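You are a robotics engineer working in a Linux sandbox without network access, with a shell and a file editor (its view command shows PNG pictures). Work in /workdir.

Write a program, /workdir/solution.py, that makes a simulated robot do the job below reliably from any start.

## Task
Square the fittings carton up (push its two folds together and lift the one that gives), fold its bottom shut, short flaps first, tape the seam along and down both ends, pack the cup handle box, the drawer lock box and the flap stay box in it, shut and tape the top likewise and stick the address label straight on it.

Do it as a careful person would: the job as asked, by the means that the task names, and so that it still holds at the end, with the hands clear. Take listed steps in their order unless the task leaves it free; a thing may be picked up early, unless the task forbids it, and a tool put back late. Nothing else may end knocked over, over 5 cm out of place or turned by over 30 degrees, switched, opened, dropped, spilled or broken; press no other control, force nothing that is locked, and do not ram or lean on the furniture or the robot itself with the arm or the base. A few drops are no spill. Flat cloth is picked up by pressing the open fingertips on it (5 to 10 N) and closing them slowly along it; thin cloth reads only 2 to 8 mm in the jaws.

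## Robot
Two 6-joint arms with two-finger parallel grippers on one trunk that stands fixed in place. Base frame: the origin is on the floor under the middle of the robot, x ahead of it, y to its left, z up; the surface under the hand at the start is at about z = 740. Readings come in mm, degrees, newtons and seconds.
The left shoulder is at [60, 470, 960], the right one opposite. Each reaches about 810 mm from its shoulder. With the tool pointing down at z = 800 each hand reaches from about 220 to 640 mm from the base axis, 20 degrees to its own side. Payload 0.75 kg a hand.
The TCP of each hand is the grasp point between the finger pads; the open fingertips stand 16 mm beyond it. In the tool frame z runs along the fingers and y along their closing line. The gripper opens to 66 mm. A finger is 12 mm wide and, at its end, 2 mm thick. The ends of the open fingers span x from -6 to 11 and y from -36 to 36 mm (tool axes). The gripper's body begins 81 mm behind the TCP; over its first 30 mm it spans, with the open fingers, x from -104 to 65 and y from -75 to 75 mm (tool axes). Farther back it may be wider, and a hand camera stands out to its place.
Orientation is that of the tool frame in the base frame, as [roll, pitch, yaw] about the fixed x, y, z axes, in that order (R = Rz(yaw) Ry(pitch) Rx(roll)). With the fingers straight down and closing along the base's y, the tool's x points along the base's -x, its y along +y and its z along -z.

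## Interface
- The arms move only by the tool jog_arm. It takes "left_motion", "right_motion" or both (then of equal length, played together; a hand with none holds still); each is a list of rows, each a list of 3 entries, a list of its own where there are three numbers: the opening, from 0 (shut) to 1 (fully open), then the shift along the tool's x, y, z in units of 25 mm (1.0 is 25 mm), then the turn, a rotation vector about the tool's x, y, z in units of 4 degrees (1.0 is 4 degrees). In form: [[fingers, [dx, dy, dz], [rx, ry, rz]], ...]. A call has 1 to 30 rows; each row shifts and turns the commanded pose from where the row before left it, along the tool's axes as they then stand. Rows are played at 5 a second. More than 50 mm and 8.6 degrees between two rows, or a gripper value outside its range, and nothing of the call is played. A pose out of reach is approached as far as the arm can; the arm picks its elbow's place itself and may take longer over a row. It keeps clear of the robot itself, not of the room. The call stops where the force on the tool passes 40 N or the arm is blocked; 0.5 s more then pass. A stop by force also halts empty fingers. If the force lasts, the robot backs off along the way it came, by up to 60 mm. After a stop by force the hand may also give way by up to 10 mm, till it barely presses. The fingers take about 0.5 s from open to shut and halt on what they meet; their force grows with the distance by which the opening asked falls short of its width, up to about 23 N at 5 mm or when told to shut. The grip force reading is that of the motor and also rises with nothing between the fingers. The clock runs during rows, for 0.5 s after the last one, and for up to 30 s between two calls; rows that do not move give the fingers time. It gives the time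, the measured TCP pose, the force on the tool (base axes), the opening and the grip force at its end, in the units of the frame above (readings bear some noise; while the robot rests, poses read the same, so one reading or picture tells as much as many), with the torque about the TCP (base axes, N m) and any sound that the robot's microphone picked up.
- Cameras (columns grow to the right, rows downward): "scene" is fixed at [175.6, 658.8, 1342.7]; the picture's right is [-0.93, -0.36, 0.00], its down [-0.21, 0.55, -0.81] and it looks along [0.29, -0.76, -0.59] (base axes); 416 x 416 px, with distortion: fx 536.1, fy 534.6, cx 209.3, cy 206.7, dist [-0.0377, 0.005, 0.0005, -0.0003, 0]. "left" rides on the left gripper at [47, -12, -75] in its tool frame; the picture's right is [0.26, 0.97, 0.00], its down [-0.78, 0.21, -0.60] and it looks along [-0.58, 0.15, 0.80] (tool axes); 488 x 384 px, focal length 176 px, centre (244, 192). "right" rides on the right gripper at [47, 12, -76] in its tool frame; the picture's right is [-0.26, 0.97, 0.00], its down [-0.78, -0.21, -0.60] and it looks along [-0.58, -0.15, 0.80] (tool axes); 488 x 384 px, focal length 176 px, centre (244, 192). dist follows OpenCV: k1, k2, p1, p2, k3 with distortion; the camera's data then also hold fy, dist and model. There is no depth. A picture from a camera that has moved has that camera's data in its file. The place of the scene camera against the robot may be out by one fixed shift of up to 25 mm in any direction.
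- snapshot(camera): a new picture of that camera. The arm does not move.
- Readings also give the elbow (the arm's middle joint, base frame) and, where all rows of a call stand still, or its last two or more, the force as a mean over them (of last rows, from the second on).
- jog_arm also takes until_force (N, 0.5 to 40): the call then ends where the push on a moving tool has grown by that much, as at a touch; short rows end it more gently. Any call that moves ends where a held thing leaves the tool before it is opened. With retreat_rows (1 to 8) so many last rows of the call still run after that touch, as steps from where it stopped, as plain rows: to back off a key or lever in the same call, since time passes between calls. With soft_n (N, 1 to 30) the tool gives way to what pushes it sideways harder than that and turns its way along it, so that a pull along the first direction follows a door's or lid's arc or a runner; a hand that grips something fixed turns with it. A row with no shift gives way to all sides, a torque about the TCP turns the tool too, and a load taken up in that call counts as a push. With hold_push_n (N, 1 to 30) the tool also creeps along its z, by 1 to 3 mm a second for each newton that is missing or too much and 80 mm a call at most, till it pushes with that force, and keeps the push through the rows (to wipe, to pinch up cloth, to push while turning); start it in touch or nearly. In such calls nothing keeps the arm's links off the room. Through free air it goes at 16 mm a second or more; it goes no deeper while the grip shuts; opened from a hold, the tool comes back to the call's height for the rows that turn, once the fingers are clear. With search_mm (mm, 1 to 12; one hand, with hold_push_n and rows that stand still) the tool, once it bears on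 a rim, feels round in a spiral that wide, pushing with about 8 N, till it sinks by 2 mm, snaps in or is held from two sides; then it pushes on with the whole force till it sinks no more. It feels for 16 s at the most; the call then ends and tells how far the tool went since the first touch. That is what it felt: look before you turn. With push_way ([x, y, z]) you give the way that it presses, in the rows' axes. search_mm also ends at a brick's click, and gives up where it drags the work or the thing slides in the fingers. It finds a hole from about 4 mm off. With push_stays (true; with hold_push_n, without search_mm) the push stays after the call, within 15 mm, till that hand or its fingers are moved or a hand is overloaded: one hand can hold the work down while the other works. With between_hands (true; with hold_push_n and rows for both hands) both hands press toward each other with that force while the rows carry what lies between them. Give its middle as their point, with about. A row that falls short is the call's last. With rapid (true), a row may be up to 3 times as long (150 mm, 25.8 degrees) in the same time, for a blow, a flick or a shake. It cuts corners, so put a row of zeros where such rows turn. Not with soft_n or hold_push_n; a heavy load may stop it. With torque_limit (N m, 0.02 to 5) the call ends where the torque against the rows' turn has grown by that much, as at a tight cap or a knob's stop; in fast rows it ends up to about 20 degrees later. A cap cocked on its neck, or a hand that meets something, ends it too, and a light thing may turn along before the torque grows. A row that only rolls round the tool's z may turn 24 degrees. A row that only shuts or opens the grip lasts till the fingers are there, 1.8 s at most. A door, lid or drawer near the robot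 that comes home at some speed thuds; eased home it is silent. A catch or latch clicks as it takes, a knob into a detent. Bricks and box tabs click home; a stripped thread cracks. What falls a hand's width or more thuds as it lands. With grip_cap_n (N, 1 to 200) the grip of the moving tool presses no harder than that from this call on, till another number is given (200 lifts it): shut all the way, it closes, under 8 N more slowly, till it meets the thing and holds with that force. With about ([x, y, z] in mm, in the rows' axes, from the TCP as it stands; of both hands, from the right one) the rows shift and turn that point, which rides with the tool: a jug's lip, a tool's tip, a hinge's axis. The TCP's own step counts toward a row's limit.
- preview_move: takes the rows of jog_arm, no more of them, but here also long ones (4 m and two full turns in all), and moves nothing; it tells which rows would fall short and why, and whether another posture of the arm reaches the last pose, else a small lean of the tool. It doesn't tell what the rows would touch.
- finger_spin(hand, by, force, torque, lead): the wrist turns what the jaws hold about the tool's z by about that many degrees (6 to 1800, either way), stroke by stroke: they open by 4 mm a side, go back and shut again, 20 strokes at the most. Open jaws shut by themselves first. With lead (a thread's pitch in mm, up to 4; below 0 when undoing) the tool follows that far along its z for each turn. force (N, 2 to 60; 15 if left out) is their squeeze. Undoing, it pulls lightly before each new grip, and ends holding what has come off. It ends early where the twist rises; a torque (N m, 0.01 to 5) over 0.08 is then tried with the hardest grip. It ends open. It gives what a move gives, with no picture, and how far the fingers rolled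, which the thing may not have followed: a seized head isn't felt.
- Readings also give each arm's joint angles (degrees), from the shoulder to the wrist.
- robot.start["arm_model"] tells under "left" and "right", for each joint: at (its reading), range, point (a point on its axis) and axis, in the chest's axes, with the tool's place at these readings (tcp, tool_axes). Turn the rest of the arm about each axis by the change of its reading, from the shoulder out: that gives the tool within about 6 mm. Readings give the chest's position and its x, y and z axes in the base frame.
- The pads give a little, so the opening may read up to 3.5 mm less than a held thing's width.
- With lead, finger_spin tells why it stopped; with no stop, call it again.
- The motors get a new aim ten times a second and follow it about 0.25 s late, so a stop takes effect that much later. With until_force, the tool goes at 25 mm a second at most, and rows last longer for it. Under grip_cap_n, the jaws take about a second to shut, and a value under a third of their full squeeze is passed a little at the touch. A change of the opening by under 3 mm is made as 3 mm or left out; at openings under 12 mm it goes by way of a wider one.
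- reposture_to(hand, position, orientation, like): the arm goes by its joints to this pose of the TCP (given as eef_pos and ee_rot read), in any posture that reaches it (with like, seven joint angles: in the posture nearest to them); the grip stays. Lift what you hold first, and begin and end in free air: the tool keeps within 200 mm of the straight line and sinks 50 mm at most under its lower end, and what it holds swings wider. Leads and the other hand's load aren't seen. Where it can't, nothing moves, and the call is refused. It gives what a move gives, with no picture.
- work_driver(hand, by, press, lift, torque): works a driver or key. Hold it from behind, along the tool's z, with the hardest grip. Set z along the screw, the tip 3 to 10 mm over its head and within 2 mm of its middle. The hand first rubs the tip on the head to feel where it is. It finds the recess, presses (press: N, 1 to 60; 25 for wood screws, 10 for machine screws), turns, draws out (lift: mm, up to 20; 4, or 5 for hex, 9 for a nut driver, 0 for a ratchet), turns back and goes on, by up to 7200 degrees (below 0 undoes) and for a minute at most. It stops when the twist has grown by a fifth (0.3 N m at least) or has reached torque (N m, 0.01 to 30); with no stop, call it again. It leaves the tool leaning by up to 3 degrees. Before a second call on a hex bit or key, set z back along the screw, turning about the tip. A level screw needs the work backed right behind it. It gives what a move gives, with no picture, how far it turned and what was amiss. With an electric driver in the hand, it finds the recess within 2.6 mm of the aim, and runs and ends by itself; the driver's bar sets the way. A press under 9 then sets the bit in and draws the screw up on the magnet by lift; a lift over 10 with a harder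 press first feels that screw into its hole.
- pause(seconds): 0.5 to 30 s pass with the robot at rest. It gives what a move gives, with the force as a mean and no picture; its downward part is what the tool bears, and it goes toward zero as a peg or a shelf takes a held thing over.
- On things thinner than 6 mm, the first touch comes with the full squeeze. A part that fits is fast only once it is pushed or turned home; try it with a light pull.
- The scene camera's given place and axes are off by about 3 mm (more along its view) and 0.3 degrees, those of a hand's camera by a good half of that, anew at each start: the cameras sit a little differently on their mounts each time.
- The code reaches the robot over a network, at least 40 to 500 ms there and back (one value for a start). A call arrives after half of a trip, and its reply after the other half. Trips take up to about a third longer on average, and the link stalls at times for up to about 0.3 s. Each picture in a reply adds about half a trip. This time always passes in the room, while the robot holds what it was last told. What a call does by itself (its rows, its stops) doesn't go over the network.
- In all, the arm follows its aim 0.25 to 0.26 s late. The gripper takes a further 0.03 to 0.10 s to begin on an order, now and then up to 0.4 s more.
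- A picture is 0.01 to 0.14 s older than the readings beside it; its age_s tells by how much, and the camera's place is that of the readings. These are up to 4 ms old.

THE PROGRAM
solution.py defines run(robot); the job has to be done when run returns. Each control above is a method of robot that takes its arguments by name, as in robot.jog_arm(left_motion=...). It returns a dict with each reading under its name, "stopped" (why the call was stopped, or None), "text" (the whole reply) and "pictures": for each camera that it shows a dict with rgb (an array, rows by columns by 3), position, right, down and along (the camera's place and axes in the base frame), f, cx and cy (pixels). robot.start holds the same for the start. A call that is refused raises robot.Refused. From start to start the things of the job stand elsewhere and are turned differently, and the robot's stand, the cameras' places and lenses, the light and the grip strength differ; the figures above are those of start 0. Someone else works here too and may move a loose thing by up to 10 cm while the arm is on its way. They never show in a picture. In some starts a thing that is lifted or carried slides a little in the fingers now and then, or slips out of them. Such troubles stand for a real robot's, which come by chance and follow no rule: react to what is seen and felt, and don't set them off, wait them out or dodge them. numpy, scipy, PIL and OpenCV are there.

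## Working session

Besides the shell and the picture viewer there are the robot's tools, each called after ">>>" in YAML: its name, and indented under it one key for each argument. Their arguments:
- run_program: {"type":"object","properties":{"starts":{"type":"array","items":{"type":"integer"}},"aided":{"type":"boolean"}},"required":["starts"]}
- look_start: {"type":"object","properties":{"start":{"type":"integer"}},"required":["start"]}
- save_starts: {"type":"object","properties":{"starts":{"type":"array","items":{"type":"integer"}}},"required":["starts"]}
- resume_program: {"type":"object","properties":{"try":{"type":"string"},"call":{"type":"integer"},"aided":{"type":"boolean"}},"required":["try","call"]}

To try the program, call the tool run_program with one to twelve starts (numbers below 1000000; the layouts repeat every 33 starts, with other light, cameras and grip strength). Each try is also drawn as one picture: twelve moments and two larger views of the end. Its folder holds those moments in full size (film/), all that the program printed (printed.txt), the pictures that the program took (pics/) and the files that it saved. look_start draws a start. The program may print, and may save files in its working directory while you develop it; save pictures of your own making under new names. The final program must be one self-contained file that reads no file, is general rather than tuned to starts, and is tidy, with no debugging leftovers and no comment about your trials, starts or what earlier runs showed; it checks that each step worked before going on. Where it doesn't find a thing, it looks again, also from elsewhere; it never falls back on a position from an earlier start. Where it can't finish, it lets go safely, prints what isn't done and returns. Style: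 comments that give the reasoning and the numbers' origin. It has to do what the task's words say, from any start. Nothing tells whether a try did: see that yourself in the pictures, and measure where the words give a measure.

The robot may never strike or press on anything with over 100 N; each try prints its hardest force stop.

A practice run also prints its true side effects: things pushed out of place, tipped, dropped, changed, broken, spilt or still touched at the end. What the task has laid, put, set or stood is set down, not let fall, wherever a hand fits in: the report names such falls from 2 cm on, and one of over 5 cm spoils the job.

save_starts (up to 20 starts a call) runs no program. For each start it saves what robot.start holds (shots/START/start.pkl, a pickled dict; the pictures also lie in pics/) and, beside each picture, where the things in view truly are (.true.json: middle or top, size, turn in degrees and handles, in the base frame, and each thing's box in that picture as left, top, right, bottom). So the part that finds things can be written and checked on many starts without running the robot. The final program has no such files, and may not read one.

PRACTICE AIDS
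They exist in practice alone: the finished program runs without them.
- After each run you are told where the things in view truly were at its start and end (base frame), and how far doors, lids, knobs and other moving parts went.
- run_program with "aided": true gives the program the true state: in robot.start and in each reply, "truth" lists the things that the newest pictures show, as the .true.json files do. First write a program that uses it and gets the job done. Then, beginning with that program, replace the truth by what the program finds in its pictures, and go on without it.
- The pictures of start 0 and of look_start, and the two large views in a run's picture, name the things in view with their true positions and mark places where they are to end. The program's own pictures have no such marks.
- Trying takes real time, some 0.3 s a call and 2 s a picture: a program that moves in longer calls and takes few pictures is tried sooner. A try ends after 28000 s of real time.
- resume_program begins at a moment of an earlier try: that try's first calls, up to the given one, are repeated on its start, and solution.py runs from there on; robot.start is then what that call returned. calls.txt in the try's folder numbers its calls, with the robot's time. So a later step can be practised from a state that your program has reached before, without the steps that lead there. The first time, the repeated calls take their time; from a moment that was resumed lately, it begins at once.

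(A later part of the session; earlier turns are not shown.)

```bash
cd /workdir; cat src/0_head.py src/1_motion.py
```

```text
"""Makes up the fittings carton, packs three boxes in it, tapes it and labels it.

The hands first survey the table. Marks that both cameras see give the errors of the joints' readings, so
that all later moves are made in the true base frame. Things are found by laying the outlines of their
shapes over the colours in the pictures.

From then on the program looks at the carton, does the step that its state calls for, and looks again: so
each step is checked by the next look, and after a slip or a shove the work goes on from what is there.

Lengths are in mm, angles in degrees, forces in newtons. The sizes of things are measured on the things.
"""
from contextlib import suppress
from functools import cache, partial
from itertools import combinations, islice, product
from typing import NamedTuple

import cv2
import numpy as np
from scipy.optimize import minimize
from scipy.sparse import csr_matrix
from scipy.sparse.csgraph import connected_components
from scipy.spatial.transform import Rotation

X, Y, Z = np.eye(3)
TABLE = 740.0


class Hitch(Exception):
    """A step did not go as planned. The caller backs off, looks again and retries."""


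class Failure(Exception):
    """Something has gone wrong that can't be made good."""


def demand(condition, trouble):
    if not condition:
        raise Hitch(trouble)


# ---------------------------------------------------------------- geometry

def sin(degrees):
    return np.sin(np.radians(degrees))


def cos(degrees):
    return np.cos(np.radians(degrees))


def wrap(degrees, period=360.0):
    return (degrees + period / 2) % period - period / 2


def size(v):
    return float(np.linalg.norm(v))


def unit(v):
    return np.asarray(v, float) / size(v)


def point(xy, z):
    return np.array([xy[0], xy[1], z], float)


def heading(degrees):
    return np.array([cos(degrees), sin(degrees), 0.0])


def bearing(v):
    return float(np.degrees(np.arctan2(v[1], v[0])))


def turn(axis, degrees):
    x, y, z = unit(axis)
    K = np.array([[0, -z, y], [z, 0, -x], [-y, x, 0]])
    return np.eye(3) + sin(degrees) * K + (1 - cos(degrees)) * K @ K


def rotation(vector):
    return Rotation.from_rotvec(vector, degrees=True).as_matrix()


def rotation_vector(R):
    return Rotation.from_matrix(R).as_rotvec(degrees=True)


def frame(z, x):
    z = unit(z)
    x = unit(x - z * (x @ z))
    return np.column_stack([x, np.cross(z, x), z])


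def lean(way, degrees, camera_up=False):
    """Fingers down, tipped towards the level direction `way`, the jaws closing across it."""
    up = way * cos(degrees) + Z * sin(degrees)
    return frame(way * sin(degrees) - Z * cos(degrees), up if camera_up else -up)


def between(a, b, share):
    return a[0] + (b[0] - a[0]) * share, a[1] @ rotation(rotation_vector(a[1].T @ b[1]) * share)


def steps(a, b, mm, degrees):
    return int(np.ceil(max(size(b[0] - a[0]) / mm, size(rotation_vector(a[1].T @ b[1])) / degrees, 1)))


# ---------------------------------------------------------------- arms

TIPS = 16.0     # the fingertips stand this far beyond the TCP
JAWS = 66.0     # widest opening


class Aim(NamedTuple):
    """A waypoint: the place of the fingertips' middle, the tool's axes, the opening in mm
    (None: as it is), a force to put on the work, and where it acts, measured from the tips."""
    p: np.ndarray
    R: np.ndarray
    gap: float = None
    push: np.ndarray = np.zeros(3)
    at: np.ndarray = np.zeros(3)

    def moved(self, by):
        return self._replace(p=self.p + by)

    def opened(self, gap):
        return self._replace(gap=gap)


class Arm:
    """One arm: its links and ranges (those of the robot's arm_model), and what it was last told."""
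    LOW = np.array([-175.0, -104, 26, -175, -105, -175])   # the elbow is kept 15 degrees off straight
    HIGH = np.array([175.0, 70, 178, 175, 126, 175])
    UPPER, FORE, HAND = np.array([60.0, 0, 300]), 300.0, 199.7 + TIPS
    GIVE = np.array([0.6, 0.25, 0.27, 0.5, 0.4, 3.5])   # degrees per N m, measured by pressing

    def __init__(self, name):
        self.name = name
        self.side = 1 if name == "left" else -1
        self.shoulder = np.array([60.0, 470.0 * self.side, 960.0])
        self.offset = np.zeros(6)    # true joint angles less the readings
        self.mount = np.zeros(6)     # the camera's true seat against the given one: mm, degrees
        self.trim = np.zeros(6)      # the lag that the friction model leaves over
        self.drift = np.zeros(6)     # the way in which each joint last moved, -1 to 1
        self.cast = None             # the camera's colour cast
        self.load = 0.0, np.zeros(3)   # the weight in the jaws, and its middle in the tool's axes
        self.aim = self.q = self.command = None

    def chain(self, q):
        """The tips' pose, with a point on each joint's axis and that axis."""
        s = -self.side
        R1 = turn(Z, s * q[0])
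        R2 = R1 @ turn(Y, q[1])
        R3 = R2 @ turn(Y, q[2])
        R4 = R3 @ turn(Z, s * q[3])
        R = R4 @ turn(Y, q[4]) @ turn(Z, s * q[5])
        elbow = self.shoulder + R2 @ self.UPPER
        wrist = elbow + R3[:, 2] * self.FORE
        points = np.array([self.shoulder, self.shoulder, elbow, elbow, wrist, wrist])
        axes = np.array([s * Z, R1[:, 1], R1[:, 1], s * R3[:, 2], R4[:, 1], s * R[:, 2]])
        return wrist + R[:, 2] * self.HAND, R, points, axes

    def solve(self, p, R):
        """The joint angles for a pose, with the wrist bent either way; none if out of reach."""
        s, w = -self.side, p - R[:, 2] * self.HAND - self.shoulder
        a, b, d = size(self.UPPER), self.FORE, size(w)
        if d > a + b - 3:
            return []
        kink = np.arctan2(self.UPPER[0], self.UPPER[2])
        q2 = np.arctan2(size(w[:2]), w[2]) - np.arccos((a * a + d * d - b * b) / (2 * a * d)) - kink
        q3 = np.pi - np.arccos((a * a + b * b - d * d) / (2 * a * b)) + kink
        M = (turn(Z, bearing(w)) @ turn(Y, np.degrees(q2 + q3))).T @ R
        return [np.degrees([s * np.arctan2(w[1], w[0]), q2, q3, s * np.arctan2(k * M[1, 2], k * M[0, 2]),
                            k * np.arccos(np.clip(M[2, 2], -1, 1)), s * np.arctan2(k * M[2, 1], -k * M[2, 0])])
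                for k in (1, -1)]

    def room(self, q):
        """Degrees to the nearest joint end, or to the straight wrist, where the arm can't follow."""
        return min((q - self.LOW).min(), (self.HIGH - q).min(), abs(q[4]) - 8)

    def follow(self, q, aims):
        """The least room on straight lines from the joint angles q through the aims."""
        least, last = self.room(q), self.chain(q)[:2]
        for aim in aims:
            n = steps(last, aim, 40, 8)
            if n > 21:   # half a turn might be made either way round
                return -np.inf
            for k in range(1, n + 1):
                options = self.solve(*between(last, aim, k / n))
                if not options or np.abs(options[int(q[4] < 0)] - q).max() > 70:
                    return -np.inf
                q = options[int(q[4] < 0)]
                least = min(least, self.room(q))
            last = aim
        return least

    def told(self, q, aim):
        """The pose to ask for so that the soft joints end at q, pushing as the aim says."""
        p, R, points, axes = self.chain(q)
        elbow, wrist = points[2], points[4]
        # Link masses in kg and the lags in degrees are fitted to readings of free moves:
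        # each joint trails by its friction, the shoulder's growing with the weight that it bears.
        masses = ((0.8, 0.3 * self.shoulder + 0.7 * elbow), (0.75, (elbow + wrist) / 2), (1.05, wrist + R[:, 2] * 66))
        weight = 9.81e-3 * sum(m * (c - self.shoulder) @ np.cross(axes[1], Z) for m, c in masses)
        lag = -self.drift * np.array([0.08, 0.065 * weight + 0.22, 0.45, 0.0, 0.2, 0.1])
        lag[1] += 0.065 * weight - 0.1
        for force, at in ((aim.push, aim.at), (Z * self.load[0], R @ self.load[1])):
            lag -= self.GIVE * np.sum(axes * np.cross((p + at - points) / 1000, force), axis=1)
        p, R = self.chain(q - self.offset - lag - self.trim)[:2]
        return p - R[:, 2] * TIPS, R


class Body:
    """Both arms, moved in the true base frame."""

    def __init__(self, robot):
        self.robot, self.reply, self.heard = robot, robot.start, ""
        self.left, self.right = self.arms = Arm("left"), Arm("right")
        self.take_stock()

    def joints(self, arm):
        return np.delete(self.reply[arm.name + "_joint angles"], 2)   # the third is a dummy

    def read(self, arm):
        return (np.array(self.reply[arm.name + "_eef_pos"]),
                Rotation.from_euler("xyz", self.reply[arm.name + "_ee_rot"], degrees=True).as_matrix())

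    def gap(self, arm):
        return self.reply[arm.name + "_opening"]

    def force(self, arm):
        return np.array(self.reply[arm.name + "_wrist_force"])

    def pose(self, arm):
        """Where the fingertips truly are."""
        p, R = self.read(arm)
        return corrected(arm, self.joints(arm), arm.offset, p + R[:, 2] * TIPS, R)

    def lag(self, arm):
        """How far the point at which the hand pushes is from where it should be."""
        p, R = self.pose(arm)
        return p + R @ arm.aim.R.T @ arm.aim.at - arm.aim.p - arm.aim.at

    def take_stock(self, *arms):
        """At the start and after a stop the commanded pose is the measured one."""
        for arm in arms or self.arms:
            arm.command = self.read(arm)
            self.reckon(arm)

    def reckon(self, arm):
        arm.q, arm.aim = self.joints(arm) + arm.offset, Aim(*self.pose(arm), arm.aim.gap if arm.aim else JAWS)

    def trim(self, *arms):
        """In free air, what a hand falls short by is added to its later commands."""
        for arm in arms or self.arms:
            arm.trim = np.clip(arm.trim + self.joints(arm) + arm.offset - arm.q, -2.5, 2.5)

    def call(self, name, **arguments):
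        try:
            self.reply = getattr(self.robot, name)(**arguments)
        except self.robot.Refused as refusal:
            raise Hitch(f"{name} was refused: {refusal}") from None
        self.heard += self.reply.get("heard", "")

    def move(self, plan, mm=35, degrees=7, rest=1, holding=None, **options):
        """Takes each arm of the plan through its aims on straight lines, the arms in step, at so
        many mm and degrees a row. `holding` is the width of a thing that must stay in the jaws."""
        plan = {arm: [aims] if isinstance(aims, Aim) else list(aims) for arm, aims in plan.items()}
        count = max(map(len, plan.values()))
        plan = {arm: aims + aims[-1:] * (count - len(aims)) for arm, aims in plan.items()}
        for _ in range(4):
            rows = self.lay_out(plan, mm, degrees, rest)
            leg = self.play(rows, options)
            demand(not holding or min(map(self.gap, plan)) > holding - 9, "the thing has left the fingers")
            if leg is None:
                return
            # Springy card or a box just let go counts as a held thing leaving: go on from there.
            plan = {arm: aims[leg:] for arm, aims in plan.items()}
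        raise Hitch("the move keeps being stopped")

    def lay_out(self, plan, mm, degrees, rest):
        """Rows of (number of the leg, {arm: (aim, joint angles)})."""
        rows, last = [], {arm: (arm.aim, arm.q) for arm in plan}
        for leg, ends in enumerate(zip(*plan.values())):
            begins = [last[arm][0] for arm in plan]
            n = max(steps(a, b, mm, degrees) for a, b in zip(begins, ends))
            for share in np.arange(1, n + 1) / n:
                for arm, a, b in zip(plan, begins, ends):
                    aim = Aim(*between(a, b, share), a.gap if b.gap is None else b.gap,
                              a.push + (b.push - a.push) * share, a.at + (b.at - a.at) * share)
                    options = arm.solve(aim.p, aim.R)
                    if not options:
                        raise Hitch(f"the {arm.name} hand can't reach {aim.p.round()}")
                    last[arm] = aim, min(options, key=lambda q: size(q - last[arm][1]))
                rows.append((leg, dict(last)))
        return rows + rows[-1:] * rest

    def play(self, rows, options):
        """Plays the rows; gives the leg at which a held thing left the tool, if one did."""
        while rows:
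            arms, legs = list(rows[0][1]), []
            before = {arm: (arm.aim, arm.q, arm.command, arm.drift) for arm in arms}
            motions = {arm.name + "_motion": [] for arm in arms}
            while rows and len(legs) <= 27:
                (leg, row), rows = rows[0], rows[1:]
                told = {}
                for arm, (aim, q) in row.items():
                    arm.drift = np.clip(arm.drift + (q - arm.q) / 0.4, -1, 1)
                    arm.aim, arm.q, told[arm] = aim, q, arm.told(q, aim)
                n = max(steps(arm.command, told[arm], 49, 8.4) for arm in arms)
                legs += [leg] * n
                for arm in arms:
                    for k in range(n, 0, -1):
                        (p0, R0), (p, R) = arm.command, between(arm.command, told[arm], 1 / k)
                        motions[arm.name + "_motion"].append([float(arm.aim.gap / JAWS), (R0.T @ (p - p0) / 25).tolist(),
                                                              (rotation_vector(R0.T @ R) / 4).tolist()])
                        arm.command = p, R
            try:
                self.call("jog_arm", **motions, **options)
            except Hitch:
                for arm, state in before.items():
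                    arm.aim, arm.q, arm.command, arm.drift = state
                raise
            stopped = self.reply["stopped"]
            short = [text for key, text in self.reply.items() if "out of reach" in key]
            if stopped:
                self.take_stock()
                if "held thing" not in stopped:
                    raise Hitch(stopped)
                return legs[int(stopped.split("row ")[1].split()[0].strip(":")) - 1]
            if short:
                self.take_stock(*arms)
                raise Hitch(short[0])
        return None

    def rise(self, arm, z=1010):
        """Straight up, as far as the reach allows."""
        for top in np.arange(z, arm.aim.p[2], -30):
            if arm.follow(arm.q, [arm.aim.moved(Z * (top - arm.aim.p[2]))]) > 0:
                return self.move({arm: Aim(point(arm.aim.p, top), arm.aim.R)})

    def enter(self, plan, **options):
        """Brings each arm through free air to the first of its aims, with the wrist bent the way
        that leaves room for the others too. If no straight line leads there, it goes by its joints."""
        plan = {arm: [aims] if isinstance(aims, Aim) else aims for arm, aims in plan.items()}
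        for arm, aims in plan.items():
            if arm.follow(arm.q, aims) <= 3:
                self.change_posture(arm, aims)
        straight = {arm: aims[0] for arm, aims in plan.items()
                    if steps(arm.aim, aims[0], 0.1, 0.1) > 1 or aims[0].gap not in (None, arm.aim.gap)}
        if straight:
            self.move(straight, **options)

    def change_posture(self, arm, aims):
        """By the joints to well above the first aim. Where the even path of the joints strays 200 mm from the
        straight line or sinks by 50, the robot takes another that can't be foreseen: so it goes in stages that don't."""
        def even(q):
            path = np.array([arm.chain(q)[0] for q in np.linspace(arm.q, q, 9)])
            line = np.linspace(path[0], path[-1], 9)
            return abs(q[4]) > 12 and max(map(size, path - line)) < 140 and path[:, 2].min() > line[:, 2].min() - 30

        postures = [(2 * min(arm.follow(q, aims), 10) + up / 20 - size(q - arm.q) / 50, q)
                    for up in (0, 40, 80, 120) if aims[0].p[2] + up < 1100 or not up for q in arm.solve(aims[0].p + Z * up, aims[0].R)]
        merit, goal = max(postures, key=lambda posture: posture[0], default=(-np.inf, None))
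        demand(merit > -16, f"the {arm.name} hand can't work at {aims[0].p.round()}")
        self.rise(arm, 1040)
        for _ in range(8):
            if not any(self.reposture(arm, q) for q in [*filter(even, np.linspace(goal, arm.q, 8, endpoint=False)), goal]):
                break
            if size(goal - arm.q) < 0.01:
                return
        raise Hitch(f"the {arm.name} arm finds no way to {aims[0].p.round()}")

    def reposture(self, arm, q):
        """Whether the robot has found a way to these joint angles."""
        arm.drift, arm.trim = np.clip((q - arm.q) / 0.4, -1, 1), np.zeros(6)
        aim = Aim(*arm.chain(q)[:2], arm.aim.gap)
        p, R = arm.told(q, aim)
        try:
            self.call("reposture_to", hand=arm.name, position=p.tolist(), like=np.insert(q - arm.offset, 2, 0).tolist(),
                      orientation=Rotation.from_matrix(R).as_euler("xyz", degrees=True).tolist())
        except Hitch:
            return False
        if self.reply["stopped"]:
            self.take_stock()
            raise Hitch(self.reply["stopped"])
        arm.aim, arm.q, arm.command = aim, q, (p, R)
        return True

    def picture(self, arm):
        return View(self.robot.snapshot(camera=arm.name)["pictures"][arm.name], arm, self)


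def corrected(arm, readings, offset, p, R):
    """A pose that rides on the hand, moved from where the motors place it to where it is."""
    p0, R0 = arm.chain(readings)[:2]
    p1, R1 = arm.chain(readings + offset)[:2]
    return p1 + R1 @ R0.T @ (p - p0), R1 @ R0.T @ R
```

```bash
cd /workdir; cat src/2_sight.py src/3_things.py
```

```text
# ---------------------------------------------------------------- pictures

# Hue, its tolerance in degrees, and the saturation at a thing's edge: about half of its own.
TINTS = {"card": (32, 14, 0.17), "tape": (29, 10, 0.45), "red": (3, 12, 0.22),
         "green": (134, 24, 0.17), "blue": (220, 20, 0.17)}


class View:
    """A picture from a hand's camera, with the camera's true place."""

    def __init__(self, picture, arm, body):
        self.rgb, self.arm, self.readings = np.asarray(picture["rgb"]), arm, body.joints(arm)
        U, _, V = np.linalg.svd(np.column_stack([picture["right"], picture["down"], picture["along"]]))
        self.p, self.R = self.given = np.array(picture["position"], float), U @ V
        self.f, self.centre = picture["f"], np.array([picture["cx"], picture["cy"]]) - 0.5
        # The hand's own fingers, wedges that widen from the tips, hide a part of the picture.
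        (p, R), half = body.read(arm), body.gap(arm) / 2
        wedge = np.array([(x, half + y, z) for back, front, thick, z in ((-4, 9, 3, 17), (-11, 30, 30, -55), (-10, 20, 60, -80))
                          for x in (back, front) for y in (0, thick)])
        self.clear = grown(self.outline([p + wedge * (1, side, 1) @ R.T for side in (1, -1)]), 2) == 0
        self.p, self.R = self.seat(arm.offset, arm.mount)
        # Table and walls are nearly white and fill most of the picture: they give the colour cast.
        lit = self.rgb[::3, ::3].reshape(-1, 3).astype(np.float32)
        lit = np.log(lit[(lit.max(1) < 250) & (lit.min(1) > 60)])
        casts = lit - lit.mean(1, keepdims=True)
        if arm.cast is None:   # they are brighter in their weakest colour than anything else
            arm.cast = np.median(casts[lit.min(1) > np.percentile(lit.min(1), 70)], 0)
        for reach in (0.12, 0.06, 0.04):
            near = casts[np.abs(casts - arm.cast).max(1) < reach]
            if len(near) > 1500:
                arm.cast = np.median(near, 0)
        balanced = cv2.GaussianBlur(self.rgb / np.exp(arm.cast) / 255, (0, 0), 0.6).astype(np.float32)
        self.hue, saturation, value = cv2.split(cv2.cvtColor(balanced, cv2.COLOR_RGB2HSV))
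        self.light = value / np.percentile(value, 85)
        self.saturation = saturation * self.light / (self.light + 0.08)   # the dark is too noisy to have a colour

    def seat(self, offset, mount):
        p, R = corrected(self.arm, self.readings, offset, *self.given)
        return p + R @ mount[:3], R @ rotation(mount[3:])

    def rays(self, pixels):
        """Lines of sight in the camera's axes."""
        return np.column_stack([(pixels - self.centre) / self.f, np.ones(len(pixels))])

    def pixels(self, points):
        seen = (points - self.p) @ self.R
        return seen[..., :2] / np.maximum(seen[..., 2:], 4) * self.f + self.centre

    def sample(self, layer, points):
        """A layer's values at a grid of points; nought where the camera doesn't see them."""
        return cv2.remap((layer * self.clear).astype(np.float32), self.pixels(points).astype(np.float32), None, cv2.INTER_LINEAR)

    def outline(self, parts, covers=()):
        """The pixels that show one of these convex parts and none of the covers."""
        canvas = np.zeros(self.rgb.shape[:2], np.uint8)
        for value, bodies in ((1, parts), (0, covers)):
            for corners in bodies:
                cv2.fillConvexPoly(canvas, cv2.convexHull((self.pixels(corners) * 16).astype(np.int32)), value, shift=4)
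        return canvas

    def tint(self, name):
        """From -1 to 1: whether a pixel has this colour."""
        hue, tolerance, edge = TINTS[name]
        fitting = np.clip(2 - 1.5 * np.abs(wrap(self.hue - hue)) / tolerance, 0, 1)
        return np.clip((self.saturation * fitting - edge) / 0.08, -1, 1)

    def evidence(self, *names, filled=False, behind=()):
        """What each pixel says for or against a thing of these colours being there. The bare table
        speaks against it; dark or otherwise coloured things hardly do, for they may stand in front."""
        votes, clear = np.max([self.tint(name) for name in names], 0), self.clear & (grown(self.outline(behind), 3) == 0)
        if filled:   # a box is a coloured frame round white print
            solid = np.zeros(votes.shape, np.uint8)
            for contour in cv2.findContours(grown((votes > 0) & clear, 2), cv2.RETR_EXTERNAL, cv2.CHAIN_APPROX_SIMPLE)[0]:
                cv2.fillConvexPoly(solid, cv2.convexHull(contour), 1)
            votes[grown(1 - solid, 3) == 0] = 1
        bare = (self.light > 0.42) & (self.saturation < 0.3)
        return (np.where((votes < 0) & ~bare, 0.15 * votes, votes) * clear).astype(np.float32)

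    def darkness(self):
        votes = np.clip((0.5 - cv2.medianBlur(self.light, 5)) / 0.15, -1, 1)
        return (np.where(self.saturation < 0.3, votes, -0.15) * self.clear).astype(np.float32)


def level_grid(xs, ys, z):
    return np.stack(np.meshgrid(np.arange(*xs, 5.0), np.arange(*ys, 5.0), [z]), -1)[:, :, 0]


def grown(mask, pixels):
    return cv2.dilate(mask.astype(np.uint8), np.ones((2 * pixels + 1,) * 2, np.uint8))


def landmarks(view, tilt):
    """Lines of sight to the marks in a picture, and their looks. The picture is first redrawn for a
    camera that points down, tipped ahead by `tilt`, so that a surface looks alike from everywhere."""
    side, f = 720, 200
    to_ray = view.R.T @ frame(X * sin(tilt) - Z * cos(tilt), -Y) @ [[1, 0, -side / 2], [0, 1, -side / 2], [0, 0, f]]
    rays = np.dstack([*np.meshgrid(range(side), range(side)), np.ones((side, side))]) @ to_ray.T
    source = (rays[..., :2] / np.maximum(rays[..., 2:], 1) * view.f + view.centre).astype(np.float32)
    grey = cv2.createCLAHE(2.0, (4, 3)).apply(cv2.cvtColor(view.rgb, cv2.COLOR_RGB2GRAY))
    grey = cv2.remap(grey, source, None, cv2.INTER_CUBIC, borderMode=cv2.BORDER_REPLICATE)
    hidden = cv2.remap(view.clear.astype(np.uint8), source, None, cv2.INTER_NEAREST) == 0
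    sift = cv2.SIFT_create(2500, contrastThreshold=0.012, enable_precise_upscale=True)
    upright = {spot.pt: cv2.KeyPoint(*spot.pt, spot.size, 0, 0, spot.octave) for spot in sift.detect(grey, 1 - grown(hidden, 4))}
    spots, looks = sift.compute(grey, list(upright.values()))
    rays = np.array([(*spot.pt, 1) for spot in spots]) @ to_ray.T
    return rays / np.linalg.norm(rays, axis=1, keepdims=True), np.sqrt(looks / looks.sum(1, keepdims=True))


def calibrate(arms, views):
    """Finds each joint's zero and each camera's seat: with the right ones, all lines of sight to the
    same mark meet in a point. Gives the number of marks that both cameras have seen."""
    rays, owner, links = [], [], []
    for tilt in (0, 55):   # square on to the table, and to the leaflet
        found = []
        for number, view in enumerate(views):
            sights, looks = landmarks(view, tilt)
            found.append((len(rays), looks))
            rays += list(sights)
            owner += [number] * len(sights)
        for (first, a), (second, b) in combinations(found, 2):
            unlike = np.sqrt(np.maximum(2 - 2 * a @ b.T, 0))
            best, two = unlike.argmin(1), np.partition(unlike, 1, axis=1)
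            sure = np.flatnonzero((two[:, 0] < 0.8 * two[:, 1]) & (unlike.argmin(0)[best] == np.arange(len(a))))
            links += zip(first + sure, second + best[sure])
    rays, owner, links = np.array(rays), np.array(owner), np.array(links)
    # What to expect: degrees for the six joints, then mm and degrees for the camera's seat.
    spread = np.array([[1, 0.3, 0.3, 2.2, 2, 3], [1.3, 1.3, 1.8, 0.18, 0.18, 0.18]])

    def misses(x, sights, mark):
        """By how many pixels each line of sight misses its mark."""
        errors = dict(zip(arms, x.reshape(2, 2, 6) * spread))
        p, R = (np.array(part)[owner[sights]] for part in zip(*(view.seat(*errors[view.arm]) for view in views)))
        way, gather = np.einsum("nij,nj->ni", R, rays[sights]), csr_matrix((np.ones(len(mark)), (mark, np.arange(len(mark)))))
        across, far = np.eye(3) - way[:, :, None] * way[:, None], np.ones(len(mark))
        for _ in range(2):   # the second time, the nearer cameras count for more
            weighted = across / far[:, None, None] ** 2
            A = (gather @ weighted.reshape(-1, 9)).reshape(-1, 3, 3) + 1e-14 * np.eye(3)
            places = np.linalg.solve(A, (gather @ np.einsum("nij,nj->ni", weighted, p))[..., None])[mark, :, 0]
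            far = np.maximum(np.sum((places - p) * way, 1), 30)
        return np.cross(way, places - p) * (views[0].f / far[:, None]), far

    def settle(x, sights, mark, scales):
        for scale in scales:   # wrong matches count less and less
            miss, far = misses(x, sights, mark)
            J = np.column_stack([(misses(x + step, sights, mark)[0] - miss).ravel() / 0.01 for step in 0.01 * np.eye(24)])
            badness = np.bincount(mark, np.sum(miss ** 2, 1) + 1e4 * ((far < 60) | (far > 1500))) / np.bincount(mark)
            weight = np.repeat((1.5 * scale * (1 + badness[mark] / scale ** 2)) ** -2, 3)
            x = x - np.linalg.solve(J.T @ (J * weight[:, None]) + np.eye(24), J.T @ (weight * miss.ravel()) + x)
        return x, badness < 0.6

    # Pairs first. Joined up over many pictures, the good ones also tell how far off each mark is.
    x, good = settle(np.zeros(24), links.ravel(), np.repeat(np.arange(len(links)), 2), (8, 8, 4, 4, 2, 1, 1, 0.5))
    sights = np.unique(links[good])
    groups = connected_components(csr_matrix((np.ones(good.sum()), links[good].T), (len(rays),) * 2))[1]
    mark = np.unique(groups[sights], return_inverse=True)[1]
    x, good = settle(x, sights, mark, (3, 2, 1, 1, 0.6, 0.6, 0.6))
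    for arm, (offset, mount) in zip(arms, x.reshape(2, 2, 6) * spread):
        arm.offset, arm.mount = offset, mount
    for view in views:
        view.p, view.R = view.seat(view.arm.offset, view.arm.mount)
    sides = np.bincount(mark, [views[number].arm.side for number in owner[sights]])
    return int(np.sum(good & (np.abs(sides) < np.bincount(mark))))


class Match:
    """Lays the outline of a model, shape(numbers) -> (parts, covers), over the evidence in some views."""

    def __init__(self, views, layers, shape, weights=None):
        self.views, self.layers, self.shape, self.weights = views, layers, shape, weights or [1] * len(views)

    def score(self, numbers):
        model = self.shape(numbers)
        return sum(weight * float(np.vdot(layer, view.outline(*model))) for view, layer, weight in zip(self.views, self.layers, self.weights))

    def refine(self, guess, spread, rounds=2):
        """Climbs from the guess. Numbers with no spread stay; those that the views leave open keep near the guess."""
        guess, free = np.array(guess, float), np.diag(spread)[np.nonzero(spread)]
        x = np.zeros(len(free))
        for reach in (1, 0.4, 0.2)[:rounds]:
            x = minimize(lambda x: x @ x - self.score(guess + x @ free), x, method="Nelder-Mead",
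                         options=dict(initial_simplex=x + reach * np.vstack([0 * x, np.eye(len(x))]), xatol=0.03, fatol=3)).x
        return guess + x @ free

    def best(self, guesses, spread, tries=3):
        """Refines the most promising of the guesses and gives the best outcome."""
        rough = [self.refine(guess, spread, 1) for guess in sorted(guesses, key=self.score)[-tries:]]
        return self.refine(max(rough, key=self.score), np.divide(spread, 2))

    def agreement(self, numbers):
        """From 0 to 1: the pixels that agree, against those that disagree within or close round the outline."""
        agree, disagree = 0, 150
        for view, layer in zip(self.views, self.layers):
            inside = view.outline(*self.shape(numbers))
            rim = grown(inside, 6) - inside
            agree += np.sum(layer * inside > 0.5)
            disagree += np.sum(layer * inside < -0.5) + np.sum(layer * rim > 0.5)
        return agree / (agree + disagree)

    def spots(self, height, width, count=3, xs=(150, 800), ys=(-850, 520)):
        """The places on the table where most of the views show the thing's colour."""
        grid = level_grid(xs, ys, TABLE + height)
        votes = sum(view.sample(np.maximum(layer, -0.5), grid) for view, layer in zip(self.views, self.layers))
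        votes, found = cv2.GaussianBlur(np.maximum(votes, 0), (0, 0), width / 20), []
        for _ in range(count):
            found.append(grid.reshape(-1, 3)[votes.argmax(), :2])
            votes[np.linalg.norm(grid[..., :2] - found[-1], axis=-1) < width] = -1
        return found


# ---------------------------------------------------------------- the things and their shapes

CORNERS = np.array(list(product((-0.5, 0.5), repeat=3)))
RING = np.array([(cos(a), sin(a), z) for a in range(0, 360, 15) for z in (-0.5, 0.5)])
BOXES = {"red": (90, 45, 35), "blue": (85, 52, 40), "green": (100, 55, 42)}   # in the order of packing
BOX_NAMES = {"blue": "drawer lock box", "red": "flap stay box", "green": "cup handle box"}


def placed(parts, p, R):
    return [p + corners @ R.T for corners in parts]


class Block(NamedTuple):
    """A cuboid that stands on the table, its length along the yaw."""
    x: float
    y: float
    yaw: float
    length: float
    width: float
    height: float

    def at(self, along=0.0, across=0.0, z=TABLE):
        return point(self, z) + heading(self.yaw) * along + heading(self.yaw + 90) * across

    def corners(self):
        return self.at(z=TABLE + self.height / 2) + CORNERS * self[3:] @ turn(Z, self.yaw).T

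    def rim(self):
        """Points round its foot."""
        return np.array([self.at(a * self.length, b * self.width) for side in (-0.5, 0.5)
                         for share in np.linspace(-0.5, 0.5, 9) for a, b in ((side, share), (share, side))])

    def distance(self, points):
        beyond = np.abs((points - self.at(z=TABLE + self.height / 2)) @ turn(Z, self.yaw)) - np.divide(self[3:], 2)
        return float(np.linalg.norm(np.maximum(beyond, 0), axis=-1).min())


# Points on the outside of a hand, from the fingertips: a finger's wedge, with the jaws shut, and the rest.
FINGER = np.array([(x * (8 + 0.35 * back), 3 + 0.4 * back, -back) for back in range(0, 73, 8) for x in (-1, 0, 1)])
HAND = np.array([*product((0, 43), range(-75, 76, 25), [-97]),                 # the fingers' rail
                 *product([65], (-25, 25), [-97]),                             # the camera
                 *product((-104, -70, -35), (-22, 22), (-116, -156)),          # the housing opposite it
                 *product((-30, 30), (-30, 30), (-140, -180, -220, -245))])    # the wrist


def hand(aims):
    return np.concatenate([aim.p + points @ aim.R.T for aim in aims
                           for finger in [FINGER + Y * aim.gap / 2] for points in (finger, finger * (1, -1, 1), HAND)])


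# The carton's walls are 220 and 150 long and 101 high; the flaps are 76 deep and the board 3 thick.
LONG, SHORT, FLAP = 220.0, 150.0, 76.0
HINGE_LONG, HINGE_SHORT = 50.5, 47.0   # from the walls' middle
STRAIGHT, SHUT = (0, 0, 0), (90, 90, 90)


def carton_parts(shear, upper, lower):
    """Walls and flaps round the z axis, the long walls along x. Shear is the angle at the first fold:
    0 flat, 90 square. upper and lower tell how far the short flaps and each long one are folded."""
    slant = SHORT * heading(180 - shear)
    folds = np.array([X * LONG, X * LONG + slant, slant, 0 * X]) - (X * LONG + slant) / 2
    parts = [folds]   # what is seen through the tube takes on its colour, so it counts as closed
    for k in range(4):
        a, b = folds[k], folds[(k + 1) % 4]
        along = unit(b - a)
        out, hinge = np.array([along[1], -along[0], 0]), HINGE_LONG if k % 2 else HINGE_SHORT
        middle, length = (a + b) / 2 + 1.5 * out, size(b - a)
        parts.append(middle + CORNERS @ [along * (length + 3), out * 3, Z * 2 * hinge])
        for up, angles in ((Z, upper), (-Z, lower)):
            angle = angles[(0, 1, 0, 2)[k]]
            way, face = up * cos(angle) - out * sin(angle), out * cos(angle) + up * sin(angle)
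            parts.append(middle + up * hinge + way * FLAP / 2 + CORNERS @ [along * (length - 4), face * 3, way * FLAP])
    return parts


class Carton(NamedTuple):
    """The carton, with its long walls along the yaw. It stands with one end up, or it lies on a long
    wall: then `upper` is the end that points away from the robot when the yaw is 90."""
    x: float
    y: float
    yaw: float
    shear: float = 90.0
    short: float = 0.0        # how far the upper flaps are folded
    long_left: float = 0.0
    long_right: float = 0.0
    lying: float = 0.0
    lower_shut: float = 0.0

    @property
    def u(self):
        return heading(self.yaw)

    @property
    def n(self):
        return heading(self.yaw - 90)

    @property
    def middle(self):
        """The middle of the walls."""
        if self.lying:
            return point(self, TABLE + 3.5 + SHORT / 2 * sin(self.shear))
        return point(self, TABLE + (52.5 if self.lower_shut else 126.0))

    @property
    def top(self):
        """The middle of the upper end, once that is shut."""
        return self.middle + Z * (HINGE_LONG + 3.5)

    def block(self):
        """What it takes up of the room, flaps and all."""
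        corners = (np.concatenate(self.parts()) - point(self, TABLE)) @ turn(Z, self.yaw)
        return Block(*self[:3], *2 * np.abs(corners[:, :2]).max(0), corners[:, 2].max())

    def parts(self):
        R = np.column_stack([self.u, Z, self.n]) if self.lying else turn(Z, self.yaw)
        return placed(carton_parts(self.shear, self[4:7], SHUT if self.lower_shut else STRAIGHT), self.middle, R)

    def put(self, xy, yaw):
        return self._replace(x=xy[0], y=xy[1], yaw=yaw)

    def towards(self, goal, share):
        x, y, yaw = np.add(self[:3], np.subtract(goal[:3], self[:3]) * share)
        return self.put((x, y), yaw)


# The tape gun in its own axes: from the handle's middle, x to the head, y to the side of the roll.
GUN = [CORNERS * (124, 20, 30) + (5, 0, 0), RING * (52, 52, 48) + (133, 26.5, 0)]
ROLLER = np.array([236.0, -32.5, 0])
LOOSE_END = np.array([(x, y, z) for x, y in ((170, 55), (244, -24), (236, -44)) for z in (-24, 24)])   # from the roll to the roller
SIDE_PLATE = np.array([(56, -17, -28), (56, 40, -28), (160, 42, -28), (240, -26, -28)])
# It lies flat with the roll on its left, but a fall may leave it on any other face of its hull. For each: the turn
# about the handle, the height of the handle's middle, its rise towards the head, and where the hand has room on it.
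FLAT, ROLL_UP, FACE_DOWN, HEAD_UP, HANDLE_UP = range(5)
LIES = {FLAT: (0, 29, 0, 35), ROLL_UP: (90, 17, 7, 15), FACE_DOWN: (180, 21, 4, 35), HEAD_UP: (270, 32, 21, 10), HANDLE_UP: (270, 172, -50, 10)}


class Gun(NamedTuple):
    """The tape gun on the table."""
    x: float
    y: float
    yaw: float
    lie: int = FLAT

    def pose(self):
        turned, height, rise, _ = LIES[self.lie]
        return point(self, TABLE + height), turn(Z, self.yaw) @ turn(Y, -rise) @ turn(X, turned)

    def shape(self):
        """The red and brown parts that show, and the steel that hides some of them."""
        parts, covers = {FLAT: (GUN, []), FACE_DOWN: (GUN, [SIDE_PLATE])}.get(self.lie, (GUN + [LOOSE_END], []))
        return placed(parts, *self.pose()), placed(covers, *self.pose())

    def blocks(self):
        p, R = self.pose()
        return [Block(*(p + R @ middle)[:2], self.yaw, *sides) for middle, sides in (((3, 0, 0), (130, 20, 45)), ((160, 18, 0), (180, 130, 58)))]


def feeder_shape(numbers):
    """The dark feeder, 118 by 120 and 73 high, hidden in part by the label that sticks out at its front."""
    feeder = Block(*numbers, 116, 118, 73)
    return [feeder.corners()], [feeder.at(-26, 0, 815.5) + CORNERS * (114, 76, 0) @ turn(Z, feeder.yaw).T]


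# ---------------------------------------------------------------- finding them

def find_table(views):
    """The table's near edge (x) and left edge (y): beyond them it is dark or coloured.
    What lies in the robot's shadow or out of sight isn't counted on."""
    grid, votes = level_grid((130, 560), (-450, 600), TABLE), -0.1
    for view in views:
        pale = np.where(view.saturation > 0.22, -1, np.clip((view.light - 0.52) / 0.1, -1, 1))
        votes += view.sample(np.where(view.evidence("card", *BOXES) > 0, 0.1, pale), grid)
    votes = np.clip(votes, -1, 1)
    near = np.cumsum(votes[:140].sum(0)).argmin()
    left = np.cumsum(votes[:, near:].sum(1)).argmax()
    return grid[left, near, :2]


def find_feeder(views, xs, ys):
    match = Match(views, [view.darkness() for view in views], feeder_shape)
    numbers = max((match.best([(*xy, yaw) for yaw in range(-45, 46, 15)], (10, 10, 8), 2)
                   for xy in match.spots(45, 110, 4, xs, ys)), key=match.agreement)
    demand(match.agreement(numbers) > 0.5, "the label feeder isn't to be seen")
    return Block(*numbers, 118, 120, 75)


def find_box(views, colour, behind, near=None, floor=TABLE):
    """A box on any of its faces, hidden in part by the things that it may be behind; close to `near`, if that is given."""
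    length, width, height = BOXES[colour]
    match = Match(views, [view.evidence(colour, filled=True, behind=behind) for view in views],
                  lambda box: ([Block(*box).corners() + Z * (floor - TABLE)],))
    if near:
        found = [match.refine(near, (6, 6, 6, 0, 0, 0))]
    else:
        faces = ((length, width, height), (length, height, width), (width, height, length))
        found = [match.best([(*xy, yaw, *face) for yaw in range(0, 180, 30)], (8, 8, 15, 0, 0, 0), 2)
                 for xy in match.spots(floor - TABLE + 20, 60, ys=(-450, 520)) for face in faces]
    # Seen aslant, a box on its side has nearly the outline of a flat one, which is by far the likelier.
    box = max(found, key=lambda box: match.score(box) * (1.06 if box[5] == height else 1))
    demand(match.agreement(box) > 0.5, f"the {BOX_NAMES[colour]} isn't to be seen")
    return Block(*box)


def find_gun(views, carton, near=None):
    """To some cameras card is as deep in colour as tape, so the carton's part of each picture is left out."""
    match = Match(views, [view.evidence("red", "tape", behind=carton.parts()) for view in views], lambda gun: Gun(*gun).shape())
    gun = match.refine(near, (6, 6, 3, 0)) if near else None
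    if not near or match.agreement(gun) < 0.88:   # the handle or the roll shows most: the rest is swung round it
        found = [match.best([(*(xy - Gun(0, 0, yaw, lie).shape()[0][part].mean(0)[:2]), yaw, lie) for part in (0, 1)
                             for xy in match.spots(Gun(0, 0, 0, lie).shape()[0][part][:, 2].mean() - TABLE, 70) for yaw in range(0, 360, 8)],
                            (12, 12, 5, 0), 4) for lie in LIES]
        gun = max(found, key=match.score)
    demand(match.agreement(gun) > 0.8, "the tape gun isn't to be seen")
    return Gun(gun[0], gun[1], wrap(gun[2]), gun[3])


def find_grasp(views, tips, axes, grasp, behind):
    """Where the fingertips are on the gun that they hold: it may have slid between them, and turned. The hand's
    own camera sees it large but end on; the other hand's sees it from the side, which counts for far more."""
    def slipped(numbers):
        return grasp[0] + (numbers[0], 0, numbers[1]), turn(Y, numbers[2]) @ grasp[1]

    def shape(numbers):
        p, R = slipped(numbers)
        return (placed(GUN, tips - axes @ R.T @ p, axes @ R.T),)

    match = Match(views, [view.evidence("red", "tape", behind=hiding) for view, hiding in zip(views, ((), behind))], shape, (0.05, 1))
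    numbers = match.best([(along, 0, by) for along in range(-90, 11, 10) for by in (-15, 0, 15)], (5, 4, 4))
    demand(match.agreement(numbers) > 0.8, "the tape gun isn't to be seen in the jaws")
    return slipped(numbers)


def find_carton(views, *expected, behind=()):
    """The carton in one of the expected states, near its expected place or else anywhere."""
    match = Match(views, [view.evidence("card", behind=behind) for view in views], lambda carton: (Carton(*carton).parts(),))

    def spread(carton):   # only long flaps that have been creased and aren't taped can stand at any angle
        loose = 8 * (10 < carton.long_left < 80)
        return 8, 8, 4, 0 if carton.lower_shut or carton.long_left > 80 else 4, 0, loose, loose, 0, 0

    # From its ends, a lying tube that leans one way looks much like one that leans the other.
    expected += tuple(carton._replace(shear=60) for carton in expected if carton.lying and carton.shear > 70 and not carton.lower_shut)
    found = [match.refine(carton, spread(carton)) for carton in expected]
    if max(map(match.agreement, found)) < 0.9:
        found += [match.best([carton.put(xy, carton.yaw + by) for xy in match.spots(40, 200, 2) for by in range(-90, 90, 20)],
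                             np.multiply(spread(carton), 2)) for carton in expected]
    carton = Carton(*max(found, key=match.score))
    # Loose flaps don't stay as low as 65 degrees, and one that seems to stand edge on to both cameras isn't there.
    shut = carton._replace(long_left=90, long_right=90)
    if max(carton.long_left, carton.long_right) > 65 and match.score(shut) > match.score(carton) - 500:
        carton = Carton(*match.refine(shut, spread(shut)))
    demand(match.agreement(carton) > 0.8, "the carton isn't to be seen as it should be")
    return carton


def find_flat_carton(views):
    """The flat carton, its yaw towards the fold that has the short wall on top. The outline is the same
    either way round; the slots between the flaps, 150 from that fold, tell which."""
    carton = find_carton(views, Carton(400, -250, 90, shear=3, lying=1))

    def slots(side):
        grid = np.array([[point(carton, 751) + carton.u * side * along + carton.n * across for along in range(25, 46)]
                         for across in (*range(-120, -60, 4), *range(60, 120, 4))])
        lights = [view.sample(view.light, grid) for view in views]
        return np.mean([1 - row.min() / np.median(row) for light in lights for row in light if row.min() > 0])

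    return carton if slots(1) > slots(-1) else carton._replace(yaw=carton.yaw + 180)


def tape_seen(views, carton):
    """The taped shares of the seam and of the upper 30 mm of both end walls. Tape is redder than
    the card beside it, by 6 to 20 percent, or else it shines."""
    def share(line, views):
        grid = line + np.array([-8, 8, -45, 45])[:, None, None] * carton.n
        looks = [(view.sample((rgb[..., 0] + 4) / (rgb[..., 1] + 4), grid), view.sample(view.light, grid))
                 for view in views for rgb in [cv2.blur(view.rgb.astype(np.float32), (3, 3))]]
        return np.any([(red[:2] > 1.04 * red[2:].max(0)) & (red[2:].max(0) > 0.9) | (light[:2] > 1.15 * light[2:].max(0)) & (red[2:].min(0) > 0.9)
                       for red, light in looks], 0).all(0).mean()

    legs = [share(carton.top + 113 * side * carton.u - np.outer(range(10, 31, 2), Z),
                  [view for view in views if (view.p - carton.top) @ carton.u * side > 113]) for side in (-1, 1)]
    return share(carton.top + np.outer(range(-100, 101, 4), carton.u), views), *legs


def label_on_feeder(view, feeder):
    """Whether the feeder's top is white in the middle and dark at the sides."""
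    middle, sides = (view.sample(view.light, np.array([[feeder.at(along, across, 814) for across in rows] for along in range(-50, 20, 5)]))
                     for rows in (range(-25, 26, 5), (-50, 50)))
    return np.mean(middle > 0.6) > 0.5 and np.mean(sides < 0.5) > 0.6


def label_skew(views, carton):
    """The angle between the carton and the label, 114 by 76: the patch on its top that isn't card."""
    def patch(along, across, skew, sides=(114, 76, 0)):
        return [carton.top + along * carton.u + across * carton.n + CORNERS * sides @ turn(Z, carton.yaw + skew).T]

    match = Match(views, [-view.evidence("card") * view.outline(patch(0, 0, 0, (LONG, SHORT, 0))) for view in views],
                  lambda numbers: (patch(*numbers),))
    numbers = match.best([(0, across, skew) for across in (0, 35) for skew in (-20, 0, 20)], (8, 8, 5))
    demand(match.agreement(numbers) > 0.7, "the label isn't on the carton")
    return numbers[2]


def still_there(views, carton, behind=(), leeway=12):
    match = Match(views, [view.evidence("card", behind=behind) for view in views], lambda carton: (Carton(*carton).parts(),))
    seen = match.refine(carton, (6, 6, 3, 0, 0, 0, 0, 0, 0), 1)
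    return match.agreement(seen) > 0.85 and size((seen - carton)[:3] * (1, 1, 2)) < leeway
```

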